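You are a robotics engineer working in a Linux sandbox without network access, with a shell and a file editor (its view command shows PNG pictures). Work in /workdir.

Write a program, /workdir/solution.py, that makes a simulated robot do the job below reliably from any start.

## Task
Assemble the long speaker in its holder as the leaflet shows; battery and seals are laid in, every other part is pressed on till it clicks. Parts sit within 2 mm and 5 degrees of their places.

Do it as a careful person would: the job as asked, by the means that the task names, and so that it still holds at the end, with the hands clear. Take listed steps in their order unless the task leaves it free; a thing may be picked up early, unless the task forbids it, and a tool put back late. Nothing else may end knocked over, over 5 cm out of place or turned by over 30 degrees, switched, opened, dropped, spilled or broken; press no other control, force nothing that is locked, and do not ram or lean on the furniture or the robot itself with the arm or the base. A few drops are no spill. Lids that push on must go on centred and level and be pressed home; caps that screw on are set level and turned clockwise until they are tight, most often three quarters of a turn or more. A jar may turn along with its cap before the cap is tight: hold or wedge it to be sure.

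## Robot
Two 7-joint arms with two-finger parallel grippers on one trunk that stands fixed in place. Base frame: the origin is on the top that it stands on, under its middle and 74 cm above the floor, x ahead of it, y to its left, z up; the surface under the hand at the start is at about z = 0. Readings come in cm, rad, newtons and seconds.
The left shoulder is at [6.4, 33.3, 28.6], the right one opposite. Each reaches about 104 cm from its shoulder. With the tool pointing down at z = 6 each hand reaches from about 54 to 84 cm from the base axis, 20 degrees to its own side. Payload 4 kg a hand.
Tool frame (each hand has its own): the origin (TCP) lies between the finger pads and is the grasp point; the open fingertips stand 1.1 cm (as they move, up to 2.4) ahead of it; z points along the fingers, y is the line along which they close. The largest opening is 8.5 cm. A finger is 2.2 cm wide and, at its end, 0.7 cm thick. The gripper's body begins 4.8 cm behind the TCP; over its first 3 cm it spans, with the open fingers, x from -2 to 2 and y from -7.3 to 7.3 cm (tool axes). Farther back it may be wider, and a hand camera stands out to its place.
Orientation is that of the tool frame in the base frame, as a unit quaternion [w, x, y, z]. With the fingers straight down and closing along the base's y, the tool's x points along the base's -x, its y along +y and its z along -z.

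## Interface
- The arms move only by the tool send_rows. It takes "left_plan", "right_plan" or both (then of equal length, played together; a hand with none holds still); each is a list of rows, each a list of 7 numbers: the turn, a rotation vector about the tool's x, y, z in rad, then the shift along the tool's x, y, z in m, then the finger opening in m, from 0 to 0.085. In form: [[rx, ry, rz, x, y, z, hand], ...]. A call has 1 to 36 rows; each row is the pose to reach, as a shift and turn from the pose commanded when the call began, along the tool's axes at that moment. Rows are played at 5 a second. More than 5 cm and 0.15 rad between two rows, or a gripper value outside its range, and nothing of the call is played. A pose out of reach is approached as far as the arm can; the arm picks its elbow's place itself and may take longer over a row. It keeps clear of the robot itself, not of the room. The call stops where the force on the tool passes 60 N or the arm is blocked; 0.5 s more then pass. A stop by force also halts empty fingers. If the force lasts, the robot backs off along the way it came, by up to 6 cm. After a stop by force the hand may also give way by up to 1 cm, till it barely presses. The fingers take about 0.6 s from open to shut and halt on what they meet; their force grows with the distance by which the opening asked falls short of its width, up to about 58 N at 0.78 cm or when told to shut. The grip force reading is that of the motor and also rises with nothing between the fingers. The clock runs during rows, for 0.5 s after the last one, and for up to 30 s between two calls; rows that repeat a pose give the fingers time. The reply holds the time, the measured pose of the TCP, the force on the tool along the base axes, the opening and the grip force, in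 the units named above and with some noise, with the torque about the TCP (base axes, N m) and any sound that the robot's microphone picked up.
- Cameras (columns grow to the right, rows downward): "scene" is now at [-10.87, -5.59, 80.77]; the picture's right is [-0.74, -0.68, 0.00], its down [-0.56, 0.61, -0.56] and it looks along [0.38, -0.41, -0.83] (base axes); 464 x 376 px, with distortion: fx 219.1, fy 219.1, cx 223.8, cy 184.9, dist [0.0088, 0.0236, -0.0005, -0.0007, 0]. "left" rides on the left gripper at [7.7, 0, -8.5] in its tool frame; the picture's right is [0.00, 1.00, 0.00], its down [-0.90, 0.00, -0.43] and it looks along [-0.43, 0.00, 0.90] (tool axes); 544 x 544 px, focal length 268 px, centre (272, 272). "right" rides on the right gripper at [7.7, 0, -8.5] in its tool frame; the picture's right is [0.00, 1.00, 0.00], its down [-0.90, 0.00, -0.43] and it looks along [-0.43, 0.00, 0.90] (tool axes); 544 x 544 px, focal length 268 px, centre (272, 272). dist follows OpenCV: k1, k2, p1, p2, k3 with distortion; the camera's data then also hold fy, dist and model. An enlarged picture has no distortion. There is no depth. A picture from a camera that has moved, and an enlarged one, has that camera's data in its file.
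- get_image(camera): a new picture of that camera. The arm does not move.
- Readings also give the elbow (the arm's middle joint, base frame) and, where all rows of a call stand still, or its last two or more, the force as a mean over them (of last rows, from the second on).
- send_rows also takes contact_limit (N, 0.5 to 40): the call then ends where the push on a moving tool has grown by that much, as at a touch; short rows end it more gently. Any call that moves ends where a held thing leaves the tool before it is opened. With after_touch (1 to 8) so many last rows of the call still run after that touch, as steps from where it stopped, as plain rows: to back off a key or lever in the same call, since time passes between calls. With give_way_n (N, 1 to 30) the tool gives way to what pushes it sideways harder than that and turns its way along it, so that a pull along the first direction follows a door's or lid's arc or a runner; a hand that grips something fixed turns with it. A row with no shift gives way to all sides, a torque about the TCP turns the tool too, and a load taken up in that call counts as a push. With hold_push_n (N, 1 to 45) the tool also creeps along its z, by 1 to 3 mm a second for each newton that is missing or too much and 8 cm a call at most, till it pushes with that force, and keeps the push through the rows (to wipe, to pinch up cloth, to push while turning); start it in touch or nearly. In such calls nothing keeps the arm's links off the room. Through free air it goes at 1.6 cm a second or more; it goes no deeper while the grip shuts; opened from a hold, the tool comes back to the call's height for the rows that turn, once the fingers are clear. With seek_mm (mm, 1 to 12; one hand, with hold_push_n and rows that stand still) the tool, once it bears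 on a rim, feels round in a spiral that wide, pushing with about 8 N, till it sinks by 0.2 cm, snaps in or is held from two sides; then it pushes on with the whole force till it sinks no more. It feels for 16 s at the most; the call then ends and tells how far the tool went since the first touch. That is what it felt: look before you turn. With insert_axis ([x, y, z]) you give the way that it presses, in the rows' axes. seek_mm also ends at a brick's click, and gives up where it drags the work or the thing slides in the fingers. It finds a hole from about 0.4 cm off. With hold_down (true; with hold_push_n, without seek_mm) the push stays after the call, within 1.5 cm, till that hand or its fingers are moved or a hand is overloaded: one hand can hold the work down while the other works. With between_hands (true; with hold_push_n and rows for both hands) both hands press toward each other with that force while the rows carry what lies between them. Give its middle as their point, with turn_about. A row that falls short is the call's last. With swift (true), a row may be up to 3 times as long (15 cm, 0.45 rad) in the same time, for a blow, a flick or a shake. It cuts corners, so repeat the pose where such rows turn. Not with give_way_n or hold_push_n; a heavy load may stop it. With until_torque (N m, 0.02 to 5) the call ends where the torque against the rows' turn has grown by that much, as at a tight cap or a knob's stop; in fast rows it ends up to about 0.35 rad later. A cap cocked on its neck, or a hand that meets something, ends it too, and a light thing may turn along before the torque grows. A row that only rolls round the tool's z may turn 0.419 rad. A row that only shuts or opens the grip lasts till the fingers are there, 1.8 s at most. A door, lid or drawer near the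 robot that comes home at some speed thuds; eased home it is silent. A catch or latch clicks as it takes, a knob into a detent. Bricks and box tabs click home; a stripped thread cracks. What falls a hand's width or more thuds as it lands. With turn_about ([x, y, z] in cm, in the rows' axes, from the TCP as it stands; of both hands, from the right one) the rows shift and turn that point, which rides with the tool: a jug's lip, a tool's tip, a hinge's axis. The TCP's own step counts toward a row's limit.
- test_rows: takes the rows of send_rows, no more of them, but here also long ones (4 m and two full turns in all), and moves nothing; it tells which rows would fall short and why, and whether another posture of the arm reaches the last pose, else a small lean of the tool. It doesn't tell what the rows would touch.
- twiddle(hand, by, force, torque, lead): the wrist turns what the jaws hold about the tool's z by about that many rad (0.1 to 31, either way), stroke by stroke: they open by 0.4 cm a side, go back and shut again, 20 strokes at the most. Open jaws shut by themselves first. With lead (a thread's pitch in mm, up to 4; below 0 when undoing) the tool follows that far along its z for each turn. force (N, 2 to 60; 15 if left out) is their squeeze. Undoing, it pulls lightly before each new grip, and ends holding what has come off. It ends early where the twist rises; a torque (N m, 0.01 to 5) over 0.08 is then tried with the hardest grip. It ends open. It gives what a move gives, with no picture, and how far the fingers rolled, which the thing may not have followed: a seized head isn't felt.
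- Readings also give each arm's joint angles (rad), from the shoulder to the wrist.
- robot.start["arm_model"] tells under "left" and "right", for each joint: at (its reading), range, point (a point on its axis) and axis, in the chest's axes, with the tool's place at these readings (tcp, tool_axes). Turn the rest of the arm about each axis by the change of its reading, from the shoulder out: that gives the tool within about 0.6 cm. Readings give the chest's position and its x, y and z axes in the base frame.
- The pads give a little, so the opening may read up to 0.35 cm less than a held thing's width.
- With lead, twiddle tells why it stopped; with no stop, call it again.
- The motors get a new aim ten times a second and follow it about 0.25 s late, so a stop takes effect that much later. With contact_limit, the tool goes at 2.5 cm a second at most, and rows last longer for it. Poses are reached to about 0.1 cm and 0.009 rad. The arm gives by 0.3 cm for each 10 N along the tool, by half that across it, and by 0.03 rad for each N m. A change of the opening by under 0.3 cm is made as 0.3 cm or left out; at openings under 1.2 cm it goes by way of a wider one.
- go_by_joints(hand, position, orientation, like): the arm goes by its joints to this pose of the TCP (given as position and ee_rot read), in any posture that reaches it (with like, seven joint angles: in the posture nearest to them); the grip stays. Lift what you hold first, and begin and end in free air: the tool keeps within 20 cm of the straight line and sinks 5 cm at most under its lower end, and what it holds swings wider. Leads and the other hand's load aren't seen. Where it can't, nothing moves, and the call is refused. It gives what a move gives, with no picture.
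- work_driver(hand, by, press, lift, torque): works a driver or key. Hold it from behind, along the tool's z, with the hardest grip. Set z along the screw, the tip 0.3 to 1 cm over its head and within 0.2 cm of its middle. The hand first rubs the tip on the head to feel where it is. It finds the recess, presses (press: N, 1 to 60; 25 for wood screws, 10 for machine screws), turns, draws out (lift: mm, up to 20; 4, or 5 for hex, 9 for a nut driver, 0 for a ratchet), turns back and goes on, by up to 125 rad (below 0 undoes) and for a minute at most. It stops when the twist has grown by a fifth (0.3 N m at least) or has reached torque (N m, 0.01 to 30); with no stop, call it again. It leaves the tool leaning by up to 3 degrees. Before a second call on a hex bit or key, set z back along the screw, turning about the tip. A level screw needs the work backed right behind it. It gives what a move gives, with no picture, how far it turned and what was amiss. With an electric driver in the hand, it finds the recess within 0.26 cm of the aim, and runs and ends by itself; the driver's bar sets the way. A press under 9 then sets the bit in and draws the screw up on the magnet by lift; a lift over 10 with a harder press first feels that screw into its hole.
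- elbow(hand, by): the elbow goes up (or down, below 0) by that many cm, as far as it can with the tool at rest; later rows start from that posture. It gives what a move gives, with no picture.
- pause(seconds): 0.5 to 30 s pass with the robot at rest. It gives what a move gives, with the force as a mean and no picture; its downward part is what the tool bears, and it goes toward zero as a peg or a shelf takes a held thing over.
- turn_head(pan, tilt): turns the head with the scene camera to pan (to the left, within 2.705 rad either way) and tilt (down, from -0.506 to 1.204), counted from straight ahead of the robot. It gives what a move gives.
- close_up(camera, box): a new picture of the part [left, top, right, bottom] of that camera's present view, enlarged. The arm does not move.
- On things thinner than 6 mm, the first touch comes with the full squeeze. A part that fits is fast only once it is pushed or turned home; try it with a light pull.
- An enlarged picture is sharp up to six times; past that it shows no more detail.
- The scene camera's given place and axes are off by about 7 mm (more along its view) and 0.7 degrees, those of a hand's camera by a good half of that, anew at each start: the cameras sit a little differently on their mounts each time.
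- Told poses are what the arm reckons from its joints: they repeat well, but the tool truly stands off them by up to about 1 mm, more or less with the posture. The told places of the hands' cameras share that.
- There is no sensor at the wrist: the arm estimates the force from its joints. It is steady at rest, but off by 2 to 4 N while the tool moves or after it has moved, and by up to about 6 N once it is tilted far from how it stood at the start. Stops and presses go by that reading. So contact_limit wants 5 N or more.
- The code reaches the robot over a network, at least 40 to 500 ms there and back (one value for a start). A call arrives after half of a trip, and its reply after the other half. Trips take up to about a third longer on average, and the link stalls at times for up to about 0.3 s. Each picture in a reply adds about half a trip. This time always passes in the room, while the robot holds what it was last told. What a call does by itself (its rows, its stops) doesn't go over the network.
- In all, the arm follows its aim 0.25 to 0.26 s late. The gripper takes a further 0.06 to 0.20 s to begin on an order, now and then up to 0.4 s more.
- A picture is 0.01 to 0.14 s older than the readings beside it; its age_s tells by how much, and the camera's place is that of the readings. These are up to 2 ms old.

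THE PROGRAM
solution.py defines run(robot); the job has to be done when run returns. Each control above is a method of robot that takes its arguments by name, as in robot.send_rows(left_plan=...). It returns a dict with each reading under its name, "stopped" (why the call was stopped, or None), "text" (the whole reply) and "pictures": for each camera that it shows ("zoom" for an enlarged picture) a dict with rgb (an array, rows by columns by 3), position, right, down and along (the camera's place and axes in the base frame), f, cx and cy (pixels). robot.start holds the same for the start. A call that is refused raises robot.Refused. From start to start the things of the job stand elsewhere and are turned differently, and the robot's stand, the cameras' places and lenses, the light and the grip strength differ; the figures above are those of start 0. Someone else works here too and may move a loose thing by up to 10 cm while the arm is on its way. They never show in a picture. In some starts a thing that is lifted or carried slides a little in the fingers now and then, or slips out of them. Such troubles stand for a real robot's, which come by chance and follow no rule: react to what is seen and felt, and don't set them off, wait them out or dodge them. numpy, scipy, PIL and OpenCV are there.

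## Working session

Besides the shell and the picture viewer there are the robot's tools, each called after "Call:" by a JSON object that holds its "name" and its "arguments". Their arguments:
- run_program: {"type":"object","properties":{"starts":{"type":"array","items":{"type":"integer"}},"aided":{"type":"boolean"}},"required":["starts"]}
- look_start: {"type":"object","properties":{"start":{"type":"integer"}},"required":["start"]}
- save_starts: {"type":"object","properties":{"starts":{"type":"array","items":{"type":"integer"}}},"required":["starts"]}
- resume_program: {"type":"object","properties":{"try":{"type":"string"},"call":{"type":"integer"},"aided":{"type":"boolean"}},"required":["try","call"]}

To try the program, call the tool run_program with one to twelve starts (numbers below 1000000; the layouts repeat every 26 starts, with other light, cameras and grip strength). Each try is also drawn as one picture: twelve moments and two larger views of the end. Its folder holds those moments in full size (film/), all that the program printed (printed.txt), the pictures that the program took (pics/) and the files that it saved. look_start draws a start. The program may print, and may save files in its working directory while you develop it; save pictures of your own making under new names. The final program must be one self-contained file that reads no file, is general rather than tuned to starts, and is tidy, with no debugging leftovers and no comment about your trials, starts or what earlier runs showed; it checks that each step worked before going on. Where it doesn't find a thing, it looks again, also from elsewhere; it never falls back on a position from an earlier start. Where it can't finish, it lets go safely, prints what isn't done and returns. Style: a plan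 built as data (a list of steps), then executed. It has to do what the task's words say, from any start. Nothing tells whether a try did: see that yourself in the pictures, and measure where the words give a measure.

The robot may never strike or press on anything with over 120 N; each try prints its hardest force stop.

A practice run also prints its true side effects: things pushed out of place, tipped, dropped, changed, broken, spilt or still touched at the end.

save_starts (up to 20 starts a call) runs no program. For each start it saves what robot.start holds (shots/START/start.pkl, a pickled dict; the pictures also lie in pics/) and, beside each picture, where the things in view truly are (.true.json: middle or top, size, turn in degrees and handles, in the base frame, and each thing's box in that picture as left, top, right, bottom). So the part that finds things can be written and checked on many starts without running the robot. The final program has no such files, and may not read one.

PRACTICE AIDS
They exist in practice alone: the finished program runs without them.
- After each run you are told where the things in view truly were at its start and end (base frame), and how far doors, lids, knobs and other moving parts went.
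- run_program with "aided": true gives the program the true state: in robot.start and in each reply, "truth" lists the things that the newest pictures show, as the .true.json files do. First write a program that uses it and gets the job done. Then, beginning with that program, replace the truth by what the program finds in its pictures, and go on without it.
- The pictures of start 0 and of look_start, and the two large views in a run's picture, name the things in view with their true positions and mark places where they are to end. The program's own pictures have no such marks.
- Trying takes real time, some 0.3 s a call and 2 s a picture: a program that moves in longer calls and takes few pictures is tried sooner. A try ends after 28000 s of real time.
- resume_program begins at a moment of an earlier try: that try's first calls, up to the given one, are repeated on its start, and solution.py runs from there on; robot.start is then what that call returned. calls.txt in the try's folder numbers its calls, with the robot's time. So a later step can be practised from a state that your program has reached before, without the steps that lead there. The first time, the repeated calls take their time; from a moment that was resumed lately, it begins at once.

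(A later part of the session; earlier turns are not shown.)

View /tmp/m.png

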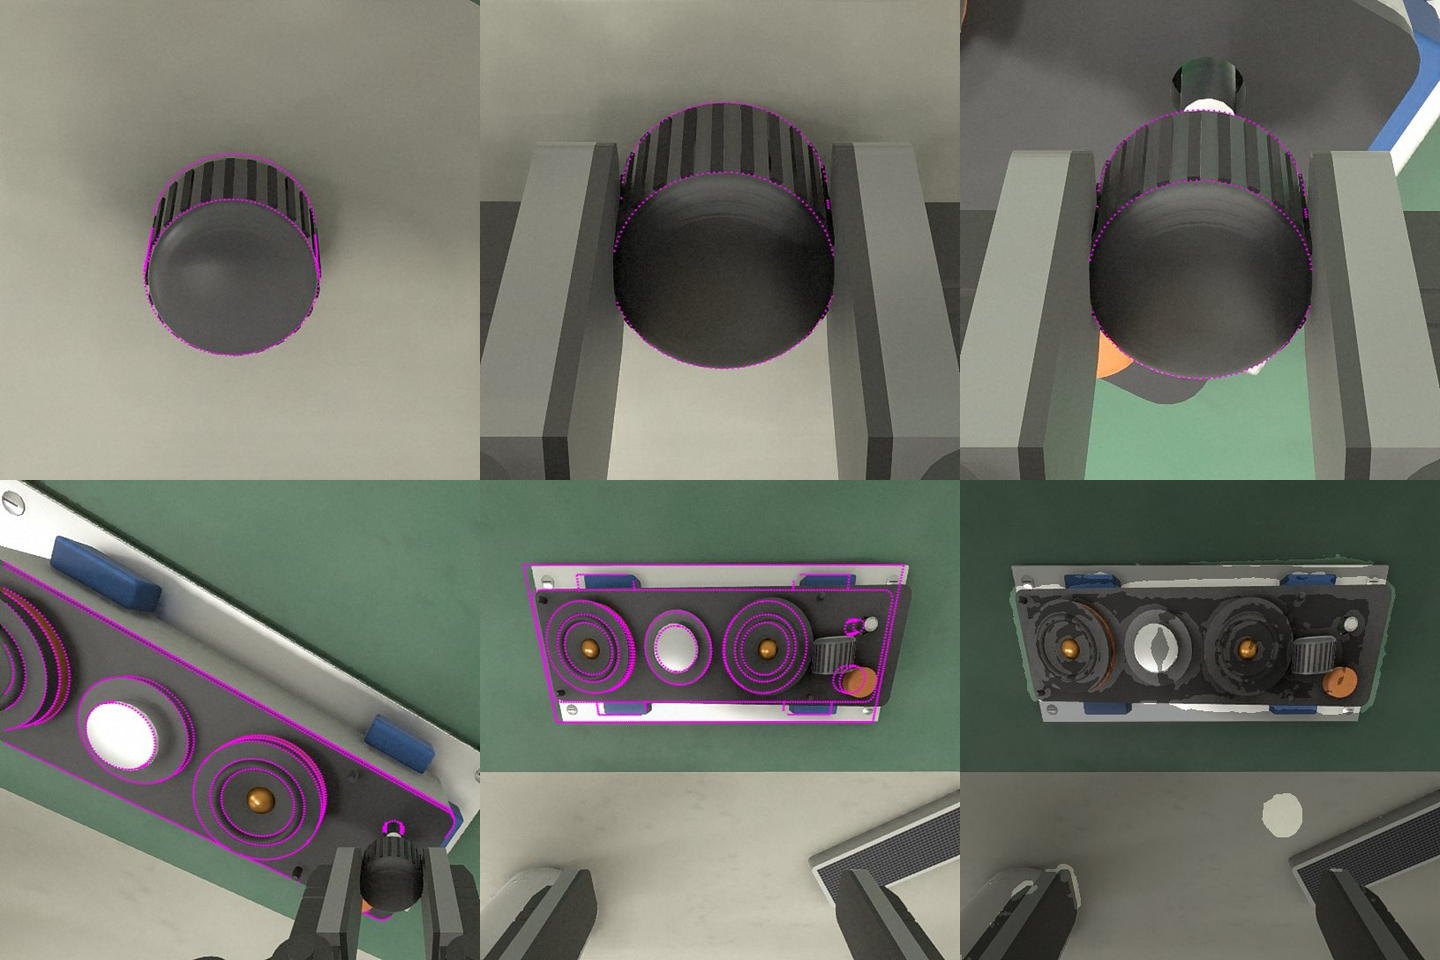

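```bash
cd /workdir; wc -l src/*.py; cat src/d_arms.py
```

```text
   269 src/a_geom.py
   230 src/b_models.py
   191 src/c_vision.py
   231 src/d_arms.py
   298 src/e_room.py
   118 src/f_survey.py
   143 src/f_tumbled.py
   179 src/g_scene.py
   693 src/h_job.py
  2352 total


# ---------------------------------------------------------------- the arms

UPPER_ARM, FOREARM, WRIST_TO_TOOL = 42.08, 31.43, 30.95
SHOULDER = {"left": np.array([6.0, 33.0, 28.58]), "right": np.array([6.0, -33.0, 28.58])}
JOINT_SIGNS = {"left": np.array([-1, 1, 1, 1, 1, 1, 1]), "right": np.array([1, 1, -1, 1, -1, 1, -1])}
JOINT_LOW = np.array([-2.6, -0.25, 0, 0.3, -2.0, 0.2, -np.pi])
JOINT_HIGH = np.array([2.6, 1.6, 0, 2.5, 2.0, 1.95, np.pi])
HALF_TURN = np.diag([-1.0, -1.0, 1.0])
GIVE = np.array([0.015, 0.015, 0.03])


class Trouble(Exception):
    """A step did not go as it should."""


class OutOfReach(Trouble):
    """The arm could not follow a move in the posture that it had."""


def joints_for(side, tool):
    """The joint angles for a tool pose, with the elbow up; the arm is stretched where the pose is too far."""
    wrist = tool[:3, 3] - WRIST_TO_TOOL * tool[:3, 2] - SHOULDER[side]
    bend = np.clip((wrist @ wrist - UPPER_ARM ** 2 - FOREARM ** 2) / (2 * UPPER_ARM * FOREARM), -1, 1)
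    elbow, swing = np.arccos(bend), np.arctan2(wrist[1], wrist[0])
    lift = np.arctan2(np.hypot(*wrist[:2]), wrist[2]) - np.arctan2(FOREARM * np.sin(elbow), UPPER_ARM + FOREARM * bend)
    rest = (turn("z", swing) @ turn("y", lift + elbow)).T @ tool[:3, :3] @ HALF_TURN
    return np.array([swing, lift, 0, elbow, np.arctan2(rest[1, 2], rest[0, 2]), np.arccos(np.clip(rest[2, 2], -1, 1)),
                     np.arctan2(rest[2, 1], -rest[2, 0])])


def tool_at(side, joints):
    swing, lift, _, elbow = joints[:4]
    upper, fore = turn("z", swing) @ turn("y", lift), turn("z", swing) @ turn("y", lift + elbow)
    axes = fore @ turn("z", joints[4]) @ turn("y", joints[5]) @ turn("z", joints[6]) @ HALF_TURN
    return pose(SHOULDER[side] + UPPER_ARM * upper[:, 2] + FOREARM * fore[:, 2] + WRIST_TO_TOOL * axes[:, 2], axes)


def give_of(side, tool):
    """How far the tool gives way to a force: a matrix in cm for each newton."""
    joints = joints_for(side, tool)
    levers = np.array([(tool_at(side, joints + 1e-3 * step) - tool_at(side, joints))[:3, 3] for step in np.eye(7)])
    return 10 * levers.T @ levers + 0.015 * (np.eye(3) + np.outer(tool[:3, 2], tool[:3, 2]))


def arm_balls(side, joints):
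    """Balls that cover the upper arm and the forearm."""
    swing = turn("z", joints[0])
    elbow = SHOULDER[side] + UPPER_ARM * swing @ turn("y", joints[1])[:, 2]
    wrist = elbow + FOREARM * swing @ turn("y", joints[1] + joints[3])[:, 2]
    centres = np.vstack([np.linspace(SHOULDER[side], elbow, 6)[2:], np.linspace(elbow, wrist, 5)[1:]])
    return np.c_[centres, np.full(len(centres), 6.0)]


def reaches(side, tool, count=7):
    joints = joints_for(side, tool)
    return ((JOINT_LOW <= joints) & (joints <= JOINT_HIGH))[:count].all()


def between(start, end, stride, swing=0.12):
    """Poses along the straight way from start to end, the end among them."""
    step = step_of(inverse(start) @ end)
    count = int(max(np.linalg.norm(step[:3]) / stride, np.linalg.norm(step[3:]) / swing)) + 1
    return [start @ nudge(step * (k + 1) / count) for k in range(count)]


class Hand:
    """One arm with its gripper and camera; held is the pose, in the tool's frame, of the part that it holds."""

    def __init__(self, robot, side):
        self.robot, self.side = robot, side
        self.mount_error, self.offset = None, np.zeros(3)
        self.opening, self.clicks = WIDE_OPEN, 0
        self.part, self.held = None, None
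        self.read(robot.start)
        self.aim = self.reading

    @property
    def pose(self):
        return shifted(self.reading, self.offset)

    def read(self, reply):
        axes = Rotation.from_quat(np.roll(reply[self.side + "_ee_rot"], -1)).as_matrix()
        self.reading = pose(reply[self.side + "_position"], axes)
        self.force = np.array(reply[self.side + "_wrist_force"])
        self.width = reply[self.side + "_width"]
        self.joints = reply[self.side + "_joint angles"] * JOINT_SIGNS[self.side]
        self.stopped = reply["stopped"]
        self.listen(reply)

    def listen(self, reply):
        self.clicks += "snap" in (reply.get("heard") or "")

    def feel_part(self):
        """Keeps track of the held part, and notices its loss."""
        if self.part:
            self.part.frame = self.pose @ self.held
            if self.width < self.opening + 0.12 or "left the tool" in (self.stopped or ""):
                self.part.lost, self.part = True, None
                raise Trouble("it is not between the fingers")

    def play(self, poses, loaded=False, **options):
        """Sends the tool through the poses in one call; tells why it was stopped, if it was."""
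        goals = [shifted(goal, -self.offset) for goal in poses]
        steps = [step_of(inverse(self.aim) @ goal) for goal in goals]
        rows = [[*step[3:].tolist(), *(step[:3] / 100).tolist(), self.opening / 100] for step in steps]
        try:
            self.read(self.robot.send_rows(**{self.side + "_plan": rows}, **options))
        except self.robot.Refused as refusal:
            raise Trouble(f"a move of the {self.side} hand was refused: {refusal}") from None
        lag = self.reading[:3, 3] - goals[-1][:3, 3]
        if loaded and not self.stopped:
            self.aim = goals[-1]
        elif self.stopped or np.linalg.norm(lag) > 0.4:
            self.aim = shifted(self.reading, -GIVE * self.force)
        elif np.linalg.norm(self.force) < 5:
            self.aim = shifted(pose(goals[-1][:3, 3], self.reading[:3, :3]), 0.35 * lag)
        else:
            self.aim = goals[-1]
        self.feel_part()
        return self.stopped

    def follow(self, waypoints, stride=3.0, **options):
        """Sends the tool along straight lines; a repeated waypoint is a rest."""
        poses = [shifted(self.aim, self.offset)]
        for waypoint in waypoints:
            poses += between(poses[-1], waypoint, stride)
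        for chunk in (poses[first:first + 22] for first in range(1, len(poses), 22)):
            if self.play(chunk, **options) or np.linalg.norm(self.pose[:3, 3] - chunk[-1][:3, 3]) > 0.8:
                return self.stopped or "it fell short"
        return None

    def go(self, *waypoints, stride=3.0, **options):
        """A move that has to arrive."""
        stopped = self.follow([*waypoints, waypoints[-1]], stride, **options)
        if stopped:
            raise (Trouble if self.stopped else OutOfReach)(f"the {self.side} hand did not arrive: {stopped}")

    def swing_to(self, joints):
        """Goes by the joints, which also puts the elbow up; tells whether the arm was willing to."""
        goal = tool_at(self.side, joints)
        orientation = np.roll(Rotation.from_matrix(goal[:3, :3]).as_quat(), 1).tolist()
        try:
            self.read(self.robot.go_by_joints(hand=self.side, position=goal[:3, 3].tolist(), orientation=orientation,
                                              like=(joints * JOINT_SIGNS[self.side]).tolist()))
        except self.robot.Refused:
            return False
        self.aim = self.reading if self.stopped else pose(goal[:3, 3], self.reading[:3, :3])
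        self.feel_part()
        if self.stopped:
            raise Trouble(f"the {self.side} hand did not arrive: {self.stopped}")
        return True

    def lift_elbow(self):
        """Puts the elbow up again where it has drifted aside."""
        if abs(self.joints[2]) > 0.5:
            try:
                self.read(self.robot.elbow(hand=self.side, by=15))
            except self.robot.Refused:
                return
            self.feel_part()

    def winding(self):
        """The whole turns that the last joint has made."""
        return 2 * np.pi * round((self.joints[6] - joints_for(self.side, self.pose)[6]) / (2 * np.pi))

    def rise(self, height, stride=1.5):
        self.go(shifted(self.pose, height * UP), stride=stride)

    def press(self, force, depth):
        """Presses straight down till a click, the force or the depth is reached, and lets up again."""
        start, rest, clicks = self.pose, self.force.clip(-2, 2), self.clicks
        lead, give = np.zeros(3), give_of(self.side, start) @ UP
        for _ in range(8):
            missing = (force * UP + rest - self.force).clip(-14, 14)
            if self.clicks > clicks or missing[2] < 3 or start[2, 3] - self.pose[2, 3] > depth:
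                break
            lead -= 0.9 * give * missing[2] + GIVE * missing * (1, 1, 0)
            if self.play([shifted(start, lead)] * 2, loaded=True):
                break
        self.play([at_height(start, self.pose[2, 3] + 0.05)] * 2)

    def set_opening(self, opening):
        self.opening = float(np.clip(opening, 0, WIDE_OPEN))
        self.play([shifted(self.aim, self.offset)] * 2)

    def release(self, height):
        self.part = None
        self.set_opening(self.width + 1.0)
        self.rise(height)

    def picture(self, box):
        reply = self.robot.close_up(camera=self.side, box=[float(edge) for edge in box])
        self.listen(reply)
        return reply["pictures"]["zoom"]

    def box_round(self, points):
        """The square part of the camera's view that holds the points."""
        seen = carry(inverse(self.pose @ MOUNT @ self.mount_error), points)
        pixels = np.clip(272 + 267.9 * seen[:, :2] / np.maximum(seen[:, 2:], 1), 0, 544)
        half = np.clip(np.ptp(pixels, axis=0).max() / 2 + 8, 46, 272)
        middle = np.clip((pixels.min(0) + pixels.max(0)) / 2, half, 544 - half)
        return np.r_[middle - half, middle + half]

    def view_of(self, picture):
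        camera = camera_pose(picture)
        tool = camera @ inverse(MOUNT)
        self.offset = tool[:3, 3] - self.reading[:3, 3]
        return View(picture, camera @ self.mount_error, [(gripper_shape(round(self.width, 1)), tool)])

    def look_at(self, shape, frame, margin, things=()):
        """An enlarged view of a shape and of a margin round it."""
        points = carry(frame, shape.corners + margin * np.sign(shape.corners - shape.middle) * (1, 1, 0))
        return self.view_of(self.picture(self.box_round(points))).among(things)

    def look_round(self):
        """The camera's whole view, put together from four enlarged pictures."""
        tiles = [[self.picture((x, y, x + 272, y + 272)) for x in (0, 272)] for y in (0, 272)]
        whole = np.vstack([np.hstack([tile["rgb"] for tile in row]) for row in tiles])
        return self.view_of({**tiles[0][0], "rgb": whole})

    def calibrate(self):
        """Finds how the camera really sits, from the edges of the open fingers."""
        boxes = ((40, 270, 230, 460), (314, 270, 504, 460), (182, 364, 362, 544))
        views = [View(self.picture(box), MOUNT) for box in boxes]
        rough = find(views, FingerEdges(), np.eye(4), (0.45, 0.45, 0.7, 0.004, 0.004, 0.005), MOUNT, 0.1).frame
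        best = find(views, FingerEdges(), rough, (0.15, 0.15, 0.2, 0.006, 0.006, 0.006), rough @ MOUNT, 0.05)
        if best.match < 0.6:
            raise Trouble(f"the {self.side} camera does not see its fingers well")
        self.mount_error = inverse(best.frame @ MOUNT) @ MOUNT
```

```bash
cd /workdir; cat src/h_job.py
```

```text
# ---------------------------------------------------------------- doing the job

ATTEMPTS = 16
LOOKS = 6
POOR_GRIP = 3.5


class Search:
    """Tells where the way into a seat most likely is, given the places where the part caught."""

    def __init__(self, free_along):
        self.spots = np.stack(np.meshgrid(*[np.linspace(-0.4, 0.4, 81)] * 2), axis=-1).reshape(-1, 2)
        self.odds = np.exp(-(self.spots ** 2).sum(1) / (2 * 0.1 ** 2))
        self.window = np.array([np.inf if free_along else 0.055, 0.055])
        self.hops_left = 12 if free_along else 30

    def next_after(self, missed):
        self.hops_left -= 1
        if self.hops_left < 0:
            raise Trouble("it does not go in")
        self.odds *= 1 - 0.95 * np.exp(-(((self.spots - missed) / self.window) ** 4).sum(1))
        return self.spots[self.odds.argmax()]


def wiping_path(centre, radius):
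    """Tool poses that sweep the corners of the shut fingertips round a circle, each no lower than at the centre."""
    corners = np.array([(1.1 * x, 0.72 * y, tip_ahead(0)) for x in BOTH for y in BOTH]) @ centre[:3, :3].T
    path = []
    for angle in np.linspace(0, 4 * np.pi, 33):
        places = np.outer(np.arange(0, 2, 0.02), turn("z", angle)[:, 0]) - corners.mean(0) * (1, 1, 0)
        radii = np.linalg.norm((places[:, None] + corners)[..., :2], axis=2)
        last = (radii.max(1) < min(1.4 + 0.15 * angle, radius)).sum()
        outer = radii[last] > min(1.5, radii[last].max() - 0.3)
        path.append(shifted(centre, places[last] + (corners[:, 2].min() - corners[outer, 2].min()) * UP))
    return path


@dataclass
class Way:
    """A part, the frame of it that a hold is to take, and the spot where it is laid down if not at its seat."""
    cost: float
    part: Part
    frame: np.ndarray
    hold: Hold
    spot: np.ndarray = None


def unfinished(lean, before):
    """The cost of setting a part down at a lean, from which it falls either upright or into another lie."""
    if lean < 0.45:
        return 15 * lean ** 2
    return 10 + 3 * lean + 30 * max(lean - 1.5, 0) if lean < before - 0.5 else 35


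class Job:
    def __init__(self, robot):
        self.scene = Scene()
        self.hands = {side: Hand(robot, side) for side in SHOULDER}
        self.hand = self.hands["left"]
        self.hold, self.picked_from, self.failed_holds, self.pressed_in_vain = None, None, [], False
        self.spots, self.unseen, self.tried = None, None, []
        self.shell, self.before = None, None

    # -- moving about

    def travel(self, hand, goal):
        """Takes the hand to the goal: an empty one high and by the joints, a full one along a low line if it can."""
        balls, things = gripper_balls(round(hand.width, 1)), self.scene.obstacles(hand.part)
        if hand.part:
            balls = np.vstack([balls, placed(hand.held, balls_of(hand.part.kind.shape))])
        floor = 26 if self.scene.shell is None else 2.5 if hand.part else 10
        far = np.abs(joints_for(hand.side, goal) - hand.joints).max() > 0.35
        tipping = abs(goal[2, 2] - hand.pose[2, 2]) > 0.3
        swings, glides = [(self.swing, max(floor, 5) + more) for more in (0, 10, 20)], [(self.glide, floor)]
        moves = swings + glides if far and (tipping or not hand.part) else glides + swings
        if not any(move(hand, goal, balls, things, height) for move, height in moves):
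            raise Trouble(f"there is no way for the {hand.side} hand")

    @staticmethod
    def glide(hand, goal, balls, things, floor):
        way = route(hand, goal, balls, things, min(floor, max(bottom(tool, balls) for tool in (hand.pose, goal))))
        stops = [way[0], *way, way[-1], goal] if way else []
        for first in range(0, len(stops), 12):
            hand.lift_elbow()
            try:
                hand.go(*stops[first:first + 12], stride=1.5 if hand.part else 3.0)
            except OutOfReach:
                return False
        return bool(way)

    @staticmethod
    def swing(hand, goal, balls, things, floor):
        start, way = swing_route(hand, goal, balls, things, floor)
        if way and (start[2, 3] > hand.pose[2, 3] or not hand.part and abs(hand.opening - hand.width) > 0.3):
            hand.go(start)
        arrived = bool(way) and all(map(hand.swing_to, way))
        if arrived:
            hand.go(goal)
        return arrived

    def park(self, hand):
        """Folds the arm up, turned away from the other one as far as the room allows."""
        outward = np.sign(SHOULDER[hand.side][1])
        for swing in outward * np.arange(1.3, -0.3, -0.15):
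            tool = pose(SHOULDER[hand.side] + turn("z", swing) @ (27, 0, 10), turn("z", swing + np.pi) @ DOWN)
            if room_for(hand.side, tool, gripper_balls(WIDE_OPEN), self.scene.things()) >= 3:
                return self.travel(hand, tool)

    def bring(self, side, opening, goal):
        """Brings the empty hand of that side to the goal, with the other one out of its way."""
        hand = self.hands[side]
        if self.hand is not hand:
            self.park(self.hands["left" if side == "right" else "right"])
            self.hand = hand
        if hand.mount_error is None:
            hand.calibrate()
        hand.opening = opening
        self.travel(hand, goal)
        return hand

    # -- finding things

    def find_workplace(self):
        """Finds the shell in its holder and the leaflet behind it, then the parts."""
        scene = self.scene
        for side, tool in FIRST_OUTLOOKS:
            overview = self.bring(side, WIDE_OPEN, tool).look_round()
            view, spots = overview.among(scene.things()), lattice(range(6, 61, 3), range(-75, 46, 3))
            for seen in sightings(view, SHELL_IN_HOLDER, 2, spots[view.shows(spots)])[:2]:
                if self.confirm_workplace(view, seen.frame):
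                    self.spots = scene.table_spots()
                    self.unseen = np.ones(len(self.spots))
                    return self.take_stock(overview)
        raise Trouble("the holder and the leaflet are not to be seen")

    def confirm_workplace(self, overview, frame):
        scene = self.scene
        view = self.hand.look_at(SHELL_IN_HOLDER, frame, 1, scene.things())
        holder = find([view], SHELL_IN_HOLDER, frame, (0.3, 0.3, 0.03, 0.002, 0.002, 0.02))
        ways_round = [on_table(holder.frame) @ flat_pose(0, 0, 0, yaw) for yaw in (0, np.pi)]
        bench = max(ways_round, key=lambda way: way[0, 1])
        foot = bench @ pose((0, 23, 0))
        leaflet = find([overview], LEAFLET, leaflet_frame(foot), (3, 1.5, 0.01, 0.002, 0.002, 0.05), foot, 0.3)
        if min(holder.match, leaflet.match) < 0.5:
            return False
        view = view.among([(Shape(9.0, SHELL.blocks[0]), bench)])
        scene.shell = max(ways_round, key=lambda way: fit([view], FITTINGS, way, (0.1, 0.1, 0.03, 0, 0, 0.005)).match)
        scene.bench = bench
        scene.furniture += [(SURROUNDINGS, bench), (LEAFLET, leaflet.frame)]
        return True

    def survey(self, kinds, fallen=None):
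        """Looks over the table from one place after another till no part of these kinds is missing."""
        for look in range(LOOKS):
            if (look or not fallen) and not any(map(self.scene.missing, kinds)):
                return
            things, balls = self.scene.things(), gripper_balls(WIDE_OPEN)
            free = [(side, tool) for side, tool in outlooks()
                    if reaches(side, tool) and room_for(side, tool, balls, things) >= 3]
            worth = [in_sight(tool, self.spots, things) @ self.unseen * (1 if side == self.hand.side else 0.7)
                     for side, tool in free]
            side, tool = free[np.argmax(worth)]
            self.take_stock(self.bring(side, WIDE_OPEN, tool).look_round(), fallen)

    def look_down(self, side, tool):
        view = self.bring(side, WIDE_OPEN, tool).look_at(HOLDER, self.scene.shell, 1)
        self.scene.align(view)
        return view

    def note_holder(self):
        """Keeps a picture of the holder from straight above, so that a part that falls onto it will stand out."""
        scene, things = self.scene, self.scene.things()
        tools = [scene.shell @ pose(26 * UP, turn("z", yaw) @ DOWN @ turn("y", lean)) @ pose(-MOUNT[:3, 3])
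                 for yaw in np.arange(0, 2 * np.pi, np.pi / 8) for lean in (0, -0.25, -0.5)]
        tools = [tool for tool in tools if in_sight(tool, carry(scene.shell, HOLDER.corners), []).all()]
        outlook = min(product(SHOULDER, tools), key=lambda pair: strain(*pair, WIDE_OPEN, things, 1.5) + np.abs(
            joints_for(*pair) - self.hands[pair[0]].joints).max() + 5 * (pair[0] != self.hand.side))
        self.before = outlook, self.look_down(*outlook)

    def search_holder(self, kind):
        """Looks for a part of that kind where the holder looks unlike it did before the step; tells whether one is there."""
        scene, shape, (outlook, before) = self.scene, kind.shape, self.before
        view = self.look_down(*outlook)
        changed, scale = changes(before, view), view.focal / (view.eye[2] - 3)
        on_holder = HOLDER.box.outside(carry(inverse(scene.shell), view.points_at(3))) < 1
        density = cv2.GaussianBlur(changed * on_holder, (0, 0), 0.5 * shape.radius * scale)
        if density.max() < 0.12:
            return False
        places = [view.points_at(level + shape.middle[2]).reshape(-1, 3)[density.argmax()] for level in (1.5, 4.8)]
        close = self.hand.look_at(shape, pose(places[0]), shape.radius, scene.things())
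        close.mask = sample(cv2.dilate(changed, np.ones((7, 7))), view.project(close.points_at(3)))
        found = max((identify(close, kind, place) for place in places), key=lambda found: merit(close, shape, found.frame))
        if found.match > 0.3:
            scene.loose.append(Part(kind, found.frame, close, on_holder=True))
        return found.match > 0.3

    def search_round(self, place, kind):
        """Looks for a part of that kind however it lies, first near the place."""
        scene = self.scene
        self.spots, self.tried = np.vstack([scene.table_spots(), scene.shell_spots()]), []
        self.unseen = 0.03 + np.exp(-(np.linalg.norm(self.spots[:, :2] - place[:2], axis=1) / 10) ** 2)
        self.survey([kind], kind)

    def take_stock(self, overview, fallen=None):
        """Forgets the parts that are gone from the view, and adds the missing ones that it shows."""
        scene = self.scene
        scene.align(overview)
        for part in [part for part in scene.loose if part.view is None]:
            view = overview.among(scene.things(part))
            shown = view.shows(carry(part.frame, part.kind.shape.corners + 0.1 * UP))
            found = locate(view, part.kind, part.frame) if shown.mean() > 0.5 else Fit(part.frame, 0.0)
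            if found.match > (0.6 if part.doubtful else 0.42):
                part.frame, part.doubtful = on_table(found.frame), False
            elif shown.all():
                scene.loose.remove(part)
        for kind in sorted(filter(scene.missing, KINDS), key=lambda kind: kind is fallen):
            (self.pick_out_fallen if kind is fallen else self.pick_out_upright)(overview.among(scene.things()), kind)
        self.unseen *= 1 - 0.9 * in_sight(self.hand.pose, self.spots, scene.things())

    def seen_upright(self, view, kind):
        """The likeliest sightings of a kind that stands on the table."""
        spots = self.spots[view.shows(self.spots + 0.5 * UP) & (self.spots[:, 2] == 0)]
        return [found for found in (sightings(view, kind.shape, kind.turns, spots)[:4] if len(spots) else [])
                if found.match > 0.3 and not self.scene.taken(kind, found.frame)]

    def pick_out_upright(self, view, kind):
        """Takes an enlarged look at each of the likeliest sightings of a kind, and keeps the best ones as parts."""
        scene, looks, seen = self.scene, [], [found.frame for found in self.seen_upright(view, kind)]
        while seen and scene.missing(kind):
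            frame, seen = seen[0], [other for other in seen if gap(other, seen[0]) > 1.5]
            looks.append(recognise(self.hand.look_at(kind.shape, frame, 1.5, scene.things()), kind, frame[:3, 3]))
            for found in sorted(looks, key=lambda found: -found.match):
                if found.match > (0.65 if seen else 0.42) and scene.missing(kind) and not scene.taken(kind, found.frame):
                    scene.loose.append(Part(kind, on_table(found.frame), doubtful=found.match < 0.6))

    def pick_out_fallen(self, view, kind):
        """Takes an enlarged look at the oddest places in the view, and keeps what looks most like the kind."""
        scene, looks = self.scene, []
        fixed, reach = [view.known[0], *scene.furniture], kind.shape.radius
        places = [(carry(found.frame, kind.shape.middle), (found.match / 0.6) ** 8) for found in self.seen_upright(view, kind)]
        places += [(place, strength) for place, strength in odd_places(view) if clearance(as_balls([place]), fixed) > 0.8]
        places = [(place, strength * self.interest(place)) for place, strength in places]
        places = [place for place, interest in sorted(places, key=lambda pair: -pair[1]) if interest > 0]
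        while places and len(looks) < 5 and all(found.match < 0.55 for found, _ in looks):
            place, places = places[0], [other for other in places if np.linalg.norm((other - places[0])[:2]) > reach]
            self.tried.append(place)
            close = self.hand.look_at(kind.shape, pose(place), min(1.5 * reach, reach + 2), scene.things())
            found = identify(close, kind, place, may_be_hidden=False)
            looks.append((replace(found, match=found.match * (not scene.taken(kind, found.frame))), close))
        for found, close in sorted(looks, key=lambda look: -look[0].match)[:1]:
            if found.match > 0.42:
                scene.loose.append(Part(kind, found.frame, close, doubtful=found.match < 0.55))

    def interest(self, place):
        """How likely a place is for what is sought: less so where it has been looked for, and on other parts."""
        gaps = np.linalg.norm(self.spots[:, :2] - place[:2], axis=1)
        covered = clearance(as_balls([place]), [(part.kind.shape, part.frame) for part in self.scene.loose]) < 0.4
        doubts = covered + sum(np.linalg.norm((place - other)[:2]) < 2 for other in self.tried)
        return (gaps.min() < 3) * np.sqrt(self.unseen[gaps.argmin()]) * 0.4 ** doubts

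    def sight_shell(self, step, shape, cover):
        """Finds the shell's frame from the shape's edges round the step's seat; tells whether they are to be seen."""
        scene = self.scene
        view = self.hand.look_at(SHELL, scene.shell, 0, [(step.kind.shape, cover)])
        found = find([view], shape, scene.shell, (0.2, 0.2, 0.05, 0.002, 0.002, 0.005), scene.shell @ pose(step.seat))
        if found.match > 0.4:
            self.shell = found.frame
            scene.move_shell(found.frame)
< truncated lines 271-405 >
....01, 0.08, 0.02), pads)
        slid = moved.match > steady.match + 0.1 and view.apart(shape, steady.frame, moved.frame) > 0.12
        part.frame = moved.frame if slid else steady.frame
        hand.held = inverse(hand.pose) @ part.frame
        if (moved.match < 0.58 or shape.radius < 3 or self.hold.grip.slide) if slid else steady.match < 0.28:
            raise Trouble("it has slid in the fingers")
        if slid:
            self.hold = replace(self.hold, tool=inverse(hand.held))
        return slid

    def lay_down(self, spot):
        """Puts the held part on the table; how it lies is not known unless it was set down upright."""
        hand, part = self.hand, self.hand.part
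        goal = spot @ inverse(hand.held)
        self.travel(hand, shifted(goal, 2.5 * UP))
        if not hand.follow([shifted(goal, 0.9 * UP)], 0.6, contact_limit=10):
            hand.follow([shifted(goal, -0.5 * UP)], 0.15, contact_limit=6)
        part.lost = tilt_of(spot) > 3 * UPRIGHT or abs(hand.pose[2, 3] - goal[2, 3]) > 0.3
        hand.release(HOVER)
        part.frame = on_table(part.frame)

    def way_to_drag(self, part):
        """A shift after which the part is easier to take, and a hold on its top that can draw it there."""
        scene, chance = self.scene, np.random.default_rng(len(self.failed_holds))
        slides = sorted(scene.slides(part), key=lambda slide: slide[1] + 0.4 * np.linalg.norm(slide[0]) + chance.random())
        holds = sorted(holds_of(part.kind, tips(0, 0, -0.1, ALONG)), key=self.bother)
        for shift, _ in slides[:8]:
            things = [(shape, shifted(frame, -share * shift)) for shape, frame in scene.round_about(part) for share in (0, 0.5, 1)]
            things.append((part.kind.shape, shifted(part.frame, -0.4 * UP)))
            for hold, summit in product(holds, summits(part.kind, part.frame)):
                frames = [flat_pose(*summit, yaw_of(scene.shell) + k * np.pi / 2) for k in range(4)]
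                cost, frame = best_twin(hold, frames, 0, things, 0.03)
                if cost < np.inf:
                    return shift, replace(hold, tool=inverse(part.frame) @ frame @ hold.tool)
        raise Trouble("no hand can get at it where it lies")

    def drag(self, part):
        """Sets the fingertips on top of the part and draws it to where there is more room to take it."""
        self.hold, self.pressed_in_vain = None, False
        shift, hold = self.way_to_drag(part)
        hand = self.hover_over(part, hold.side, 0.0, part.frame @ hold.tool)
        tool = part.frame @ hold.tool
        hand.go(shifted(tool, 1.2 * UP), stride=1, contact_limit=10)
        hand.follow([shifted(tool, -1.2 * UP)], 0.15, contact_limit=6)
        pressing = shifted(hand.pose, -7 * give_of(hold.side, tool) @ UP)
        hand.play([pressing] * 2, loaded=True)
        hand.follow([shifted(pressing, shift + 0.3 * unit(shift))] * 2, 0.25, loaded=True, contact_limit=18)
        hand.follow([shifted(hand.pose, HOVER * UP)], 0.5)

    def fetch(self, step):
        """Takes a part for the step, upright and in a hold that can seat it; a poor grip is not tried twice running."""
        for _ in range(10):
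            if not self.scene.parts(step.kind):
                raise Trouble("it is not to be found")
            way = self.choose(step)
            if way is None or all(hold and hold.grip.cost > POOR_GRIP for hold in (way.hold, self.hold)):
                self.drag(way.part if way else self.scene.parts(step.kind)[-1])
                raise Trouble("it had to be drawn aside")
            if self.inspect(way):
                hand = self.hand
                self.take(way.part, way.hold)
                if way.spot is None:
                    self.sight_held((0.1, 0.025 + abs(hand.width - way.hold.grip.width), 0.025, 0.005, 0.005, 0.02))
                    hand.rise(1.5)
                    return way.part
                hand.rise(1.5)
                self.lay_down(way.spot)
                if way.part.lost:
                    self.scene.loose.remove(way.part)
                    self.search_round(way.spot[:3, 3], way.part.kind)
        raise Trouble("no hold suits it")

    def peeking(self, tool):
        """The tool pose moved aside so far that a long part in the hand leaves the shell's rim in view."""
        hand, scene, shape = self.hand, self.scene, self.hand.part.kind.shape
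        rim, balls = carry(scene.shell, SHELL.blocks[0].outline(0.5)[0] + 4.8 * UP), gripper_balls(round(hand.width, 1))
        places = [shifted(tool, scene.shell[:3, 0] * way) for way in (-3.5, 3.5) if shape.radius > 6]
        places = [there for there in places
                  if reaches(hand.side, there) and room_for(hand.side, there, balls, scene.things(hand.part)) > 0.5]
        return max([tool, *places], key=lambda there: in_sight(there, rim, [(shape, there @ hand.held)]).sum())

    def aim_at_seat(self, step):
        """Brings the held part over its seat; gives the tool pose that seats the part."""
        hand, scene, part = self.hand, self.scene, self.hand.part
        height = max(assembly(scene.done).high[2] - step.seat[2], 0) + 1.0
        for _ in range(3):
            cost, seat = scene.seat_strain(self.hold, step, part, hand.joints[6])
            if cost == np.inf:
                break
            seat = inverse(scene.shell) @ seat
            self.travel(hand, self.peeking(shifted(scene.shell @ seat, height * UP) @ inverse(hand.held)))
            if not self.sight_held((0.05, 0.03, 0.03, 0.01, 0.03, 0.02)):
                if not self.sight_shell(step, assembly(scene.done), part.frame):
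                    raise Trouble("the shell is not to be seen")
                return self.shell @ seat @ inverse(hand.held)
        raise Trouble("it cannot be seated as it is held")

    def hemmed_in(self):
        """Whether the held part has no room to move across the shell."""
        hand, across, ends = self.hand, self.scene.shell[:3, 1], []
        start = shifted(hand.pose, 0.06 * UP)
        for side in (*BOTH, 0):
            hand.play([shifted(start, 0.18 * side * across)] * 3, loaded=True)
            ends.append((hand.pose[:3, 3] + GIVE * hand.force) @ across)
        return ends[0] - ends[1] < 0.18

    def lower(self, step, goal):
        """Lowers the held part to its seat, feeling for the way in where it catches."""
        hand, axes = self.hand, self.scene.shell[:3, :2]
        search, hop = Search(step.free_along), np.zeros(3)
        hand.go(at_height(goal, hand.pose[2, 3]), stride=1)
        hand.follow([shifted(goal, 2.2 * UP)], 0.8, contact_limit=8)
        rest = hand.force
        while True:
            hand.follow([shifted(goal, hop - 0.25 * UP)], 0.15, contact_limit=6)
            caught = hand.pose[2, 3] - goal[2, 3]
            if caught < step.entry or caught < step.entry + 0.18 and self.hemmed_in():
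                return
            while hand.pose[2, 3] - goal[2, 3] > max(caught - 0.15, step.entry - 0.08):
                missed = (hand.pose[:3, 3] - goal[:3, 3]) * (1, 1, 0)
                hand.aim = shifted(hand.aim, 0.6 * (missed - hop - GIVE * (hand.force - rest) * (1, 1, 0)))
                hop = axes @ search.next_after(missed @ axes)
                over, aside = (shifted(goal, place + (caught + 0.15) * UP) for place in (missed, hop))
                hand.play([over, over, aside, aside, *[shifted(aside, -0.45 * UP)] * 2], loaded=True)

    def let_go(self):
        """Frees the fingers; where the shell leaves them no room to open, they slide off the part's end."""
        hand, grip = self.hand, self.hold.grip
        hand.part = None
        for slide in (grip.slide, 0.8, 0.8):
            hand.set_opening(grip.width + grip.slack + 0.1 * (grip.slide > 0))
            if grip.slide:
                hand.follow([shifted(hand.pose, self.scene.shell[:3, 0] * slide)] * 2, 0.25)
                hand.set_opening(grip.width - 0.6)
            if hand.width < hand.opening + 0.3:
                break
        hand.follow([shifted(hand.pose, 4 * UP)], 0.5)

    def put_in(self, step):
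        """Takes a part to the step's seat and leaves it there."""
        part = self.fetch(step)
        goal = self.aim_at_seat(step)
        self.lower(step, goal)
        if step.clicks and not self.hold.grip.drop:
            self.hand.press(13, self.hand.pose[2, 3] - goal[2, 3] + 0.15)
        self.let_go()
        self.pressed_in_vain = False
        return part

    def wipe(self, step, tool):
        """Sweeps the shut fingertips round just over the collar, so that a ring that has caught on it drops."""
        hand, opening = self.hand, self.hand.opening
        path = wiping_path(pose((*carry(self.shell, step.seat)[:2], tool[2, 3] + 0.24), tool[:3, :3]), step.collar + 0.17)
        hand.opening = 0.0
        hand.go(shifted(path[0], UP), stride=0.8)
        hand.follow([*path, path[0], shifted(path[0], UP)], 0.3)
        hand.opening = opening

    def hover_to_press(self, step, part):
        """Brings a hand over the step's seat; gives the tool pose in which its fingertips are on the seated part."""
        scene = self.scene
        seats, things = twins(step.kind, scene.shell @ pose(step.seat)), scene.things(part)

        def strain_of(hold):
            cost, seat = best_twin(hold, seats, hold.grip.width, things, 0.02)
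            return cost + 80 * step.clicks * give_of(hold.side, seat @ hold.tool)[2, 2], seat

        hold = next(iter(self.ranked(step.kind, step.kind.presses, strain_of)), None)
        if hold is None:
            raise Trouble("no hand can press it")
        tool = self.shell @ inverse(scene.shell) @ strain_of(hold)[1] @ hold.tool
        self.bring(hold.side, hold.grip.width, shifted(tool, HOVER * UP))
        return tool

    def press_home(self, step, part):
        """Presses the part with the fingertips: firmly where it has to click, else lightly."""
        tool, hand = self.hover_to_press(step, part), self.hand
        if step.collar:
            self.wipe(step, tool)
        hand.go(shifted(tool, 1.2 * UP), stride=1, contact_limit=10)
        hand.follow([shifted(tool, -0.3 * UP)], 0.15, contact_limit=6)
        hand.press(52 if step.clicks else 12, 0.8)
        hand.follow([shifted(hand.pose, UP)], 0.5)
        hand.rise(HOVER - 1)

    def sits(self, step, part):
        """Makes sure by sight that a part that is only laid in lies in its seat."""
        frame, aside, above = self.sight_seat(step)
        if frame is None:
            part.lost = True
            raise Trouble("it is not at its seat")
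        part.frame = frame
        return aside < 0.2 and above < (0.22 if step.collar else 0.45)

    def clicks(self):
        return sum(hand.clicks for hand in self.hands.values())

    def install(self, step, part, clicks):
        """Puts a part in, unless one already lies at the seat, and presses till it is home."""
        part = part or self.put_in(step)
        for _ in range(3):
            if not step.clicks or self.clicks() == clicks:
                self.press_home(step, part)
            if self.clicks() > clicks if step.clicks else self.sits(step, part):
                self.scene.loose.remove(part)
                self.scene.done += (step,)
                return
        self.pressed_in_vain = True
        raise Trouble("it does not click" if step.clicks else "it lies askew")

    def free_hand(self):
        """Backs the hand off, and lays down what it holds: at a free spot, or else where it came from."""
        hand = self.hand
        if not hand.part:
            hand.set_opening(max(hand.opening, hand.width + 0.3))
        hand.follow([shifted(hand.pose, np.clip(15 - hand.pose[2, 3], 0, HOVER) * UP)], 0.5, contact_limit=20)
        if hand.part:
            hold = replace(self.hold, tool=inverse(hand.held))
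            spot = self.scene.spot_for(hand.part, hold, landing(hand.part.kind, hand.part.frame, hold)[0])
            self.lay_down(self.picked_from if spot is None else spot)

    def withdraw(self):
        """Empties the hand, right below itself if it can go nowhere else, and folds the arm up."""
        try:
            self.free_hand()
        except Trouble:
            if self.hand.part:
                self.hand.follow([at_height(self.hand.pose, 0)], 0.5, contact_limit=8)
                self.hand.release(HOVER)
        self.park(self.hand)

    def left_in_seat(self, step):
        """The part that lies at the step's seat and only has to be pressed, if there is one."""
        self.shell = self.scene.shell
        for part in self.scene.parts(step.kind):
            if not self.pressed_in_vain and gap(pose(part.middle), self.shell @ pose(step.seat)) < 0.8:
                self.hover_to_press(step, part)
                frame, aside, above = self.sight_seat(step)
                if aside < 0.3 and above < step.entry + 0.3:
                    part.frame, part.lost = frame, False
                    return part
        return None

    def recover(self, step, clicks):
        """Empties the hand and looks again round the place of the trouble; gives a part that has got into its seat."""
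        scene, place = self.scene, self.hand.pose[:3, 3]
        self.failed_holds.append(self.hold)
        if step.clicks and self.clicks() > clicks:
            self.hand.part = None
            self.free_hand()
            return min(scene.parts(step.kind), key=lambda part: gap(part.frame, scene.shell @ pose(step.seat)))
        self.free_hand()
        if part := self.left_in_seat(step):
            return part
        in_doubt = step.kind.domed or len(self.failed_holds) % 3 == 0
        for part in scene.parts(step.kind):
            part.lost |= in_doubt or part.view is not None or scene.over_shell(part.middle)
        scene.loose = [part for part in scene.loose if not part.lost]
        if not (scene.missing(step.kind) and self.before and self.search_holder(step.kind)):
            self.search_round(place, step.kind)
        return self.left_in_seat(step)

    def perform(self, step):
        self.failed_holds, self.pressed_in_vain, clicks = [], False, self.clicks()
        for attempt in range(ATTEMPTS):
            try:
                if not attempt:
                    self.note_holder()
                return self.install(step, self.recover(step, clicks) if attempt else None, clicks)
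            except Exception as trouble:
                print(f"{step.name}: {trouble}")
        raise Trouble(f"the {step.name} could not be put in")


def run(robot):
    job = Job(robot)
    try:
        job.find_workplace()
        job.survey(KINDS)
        for step in PLAN:
            job.perform(step)
    except Exception as trouble:
        print(f"Stopped: {trouble}")
    try:
        job.withdraw()
    except Exception as trouble:
        print(f"While drawing back: {trouble}")
    undone = [step.name for step in job.scene.todo]
    print(f"Not done: {', '.join(undone)}." if undone else "The speaker is assembled.")
```

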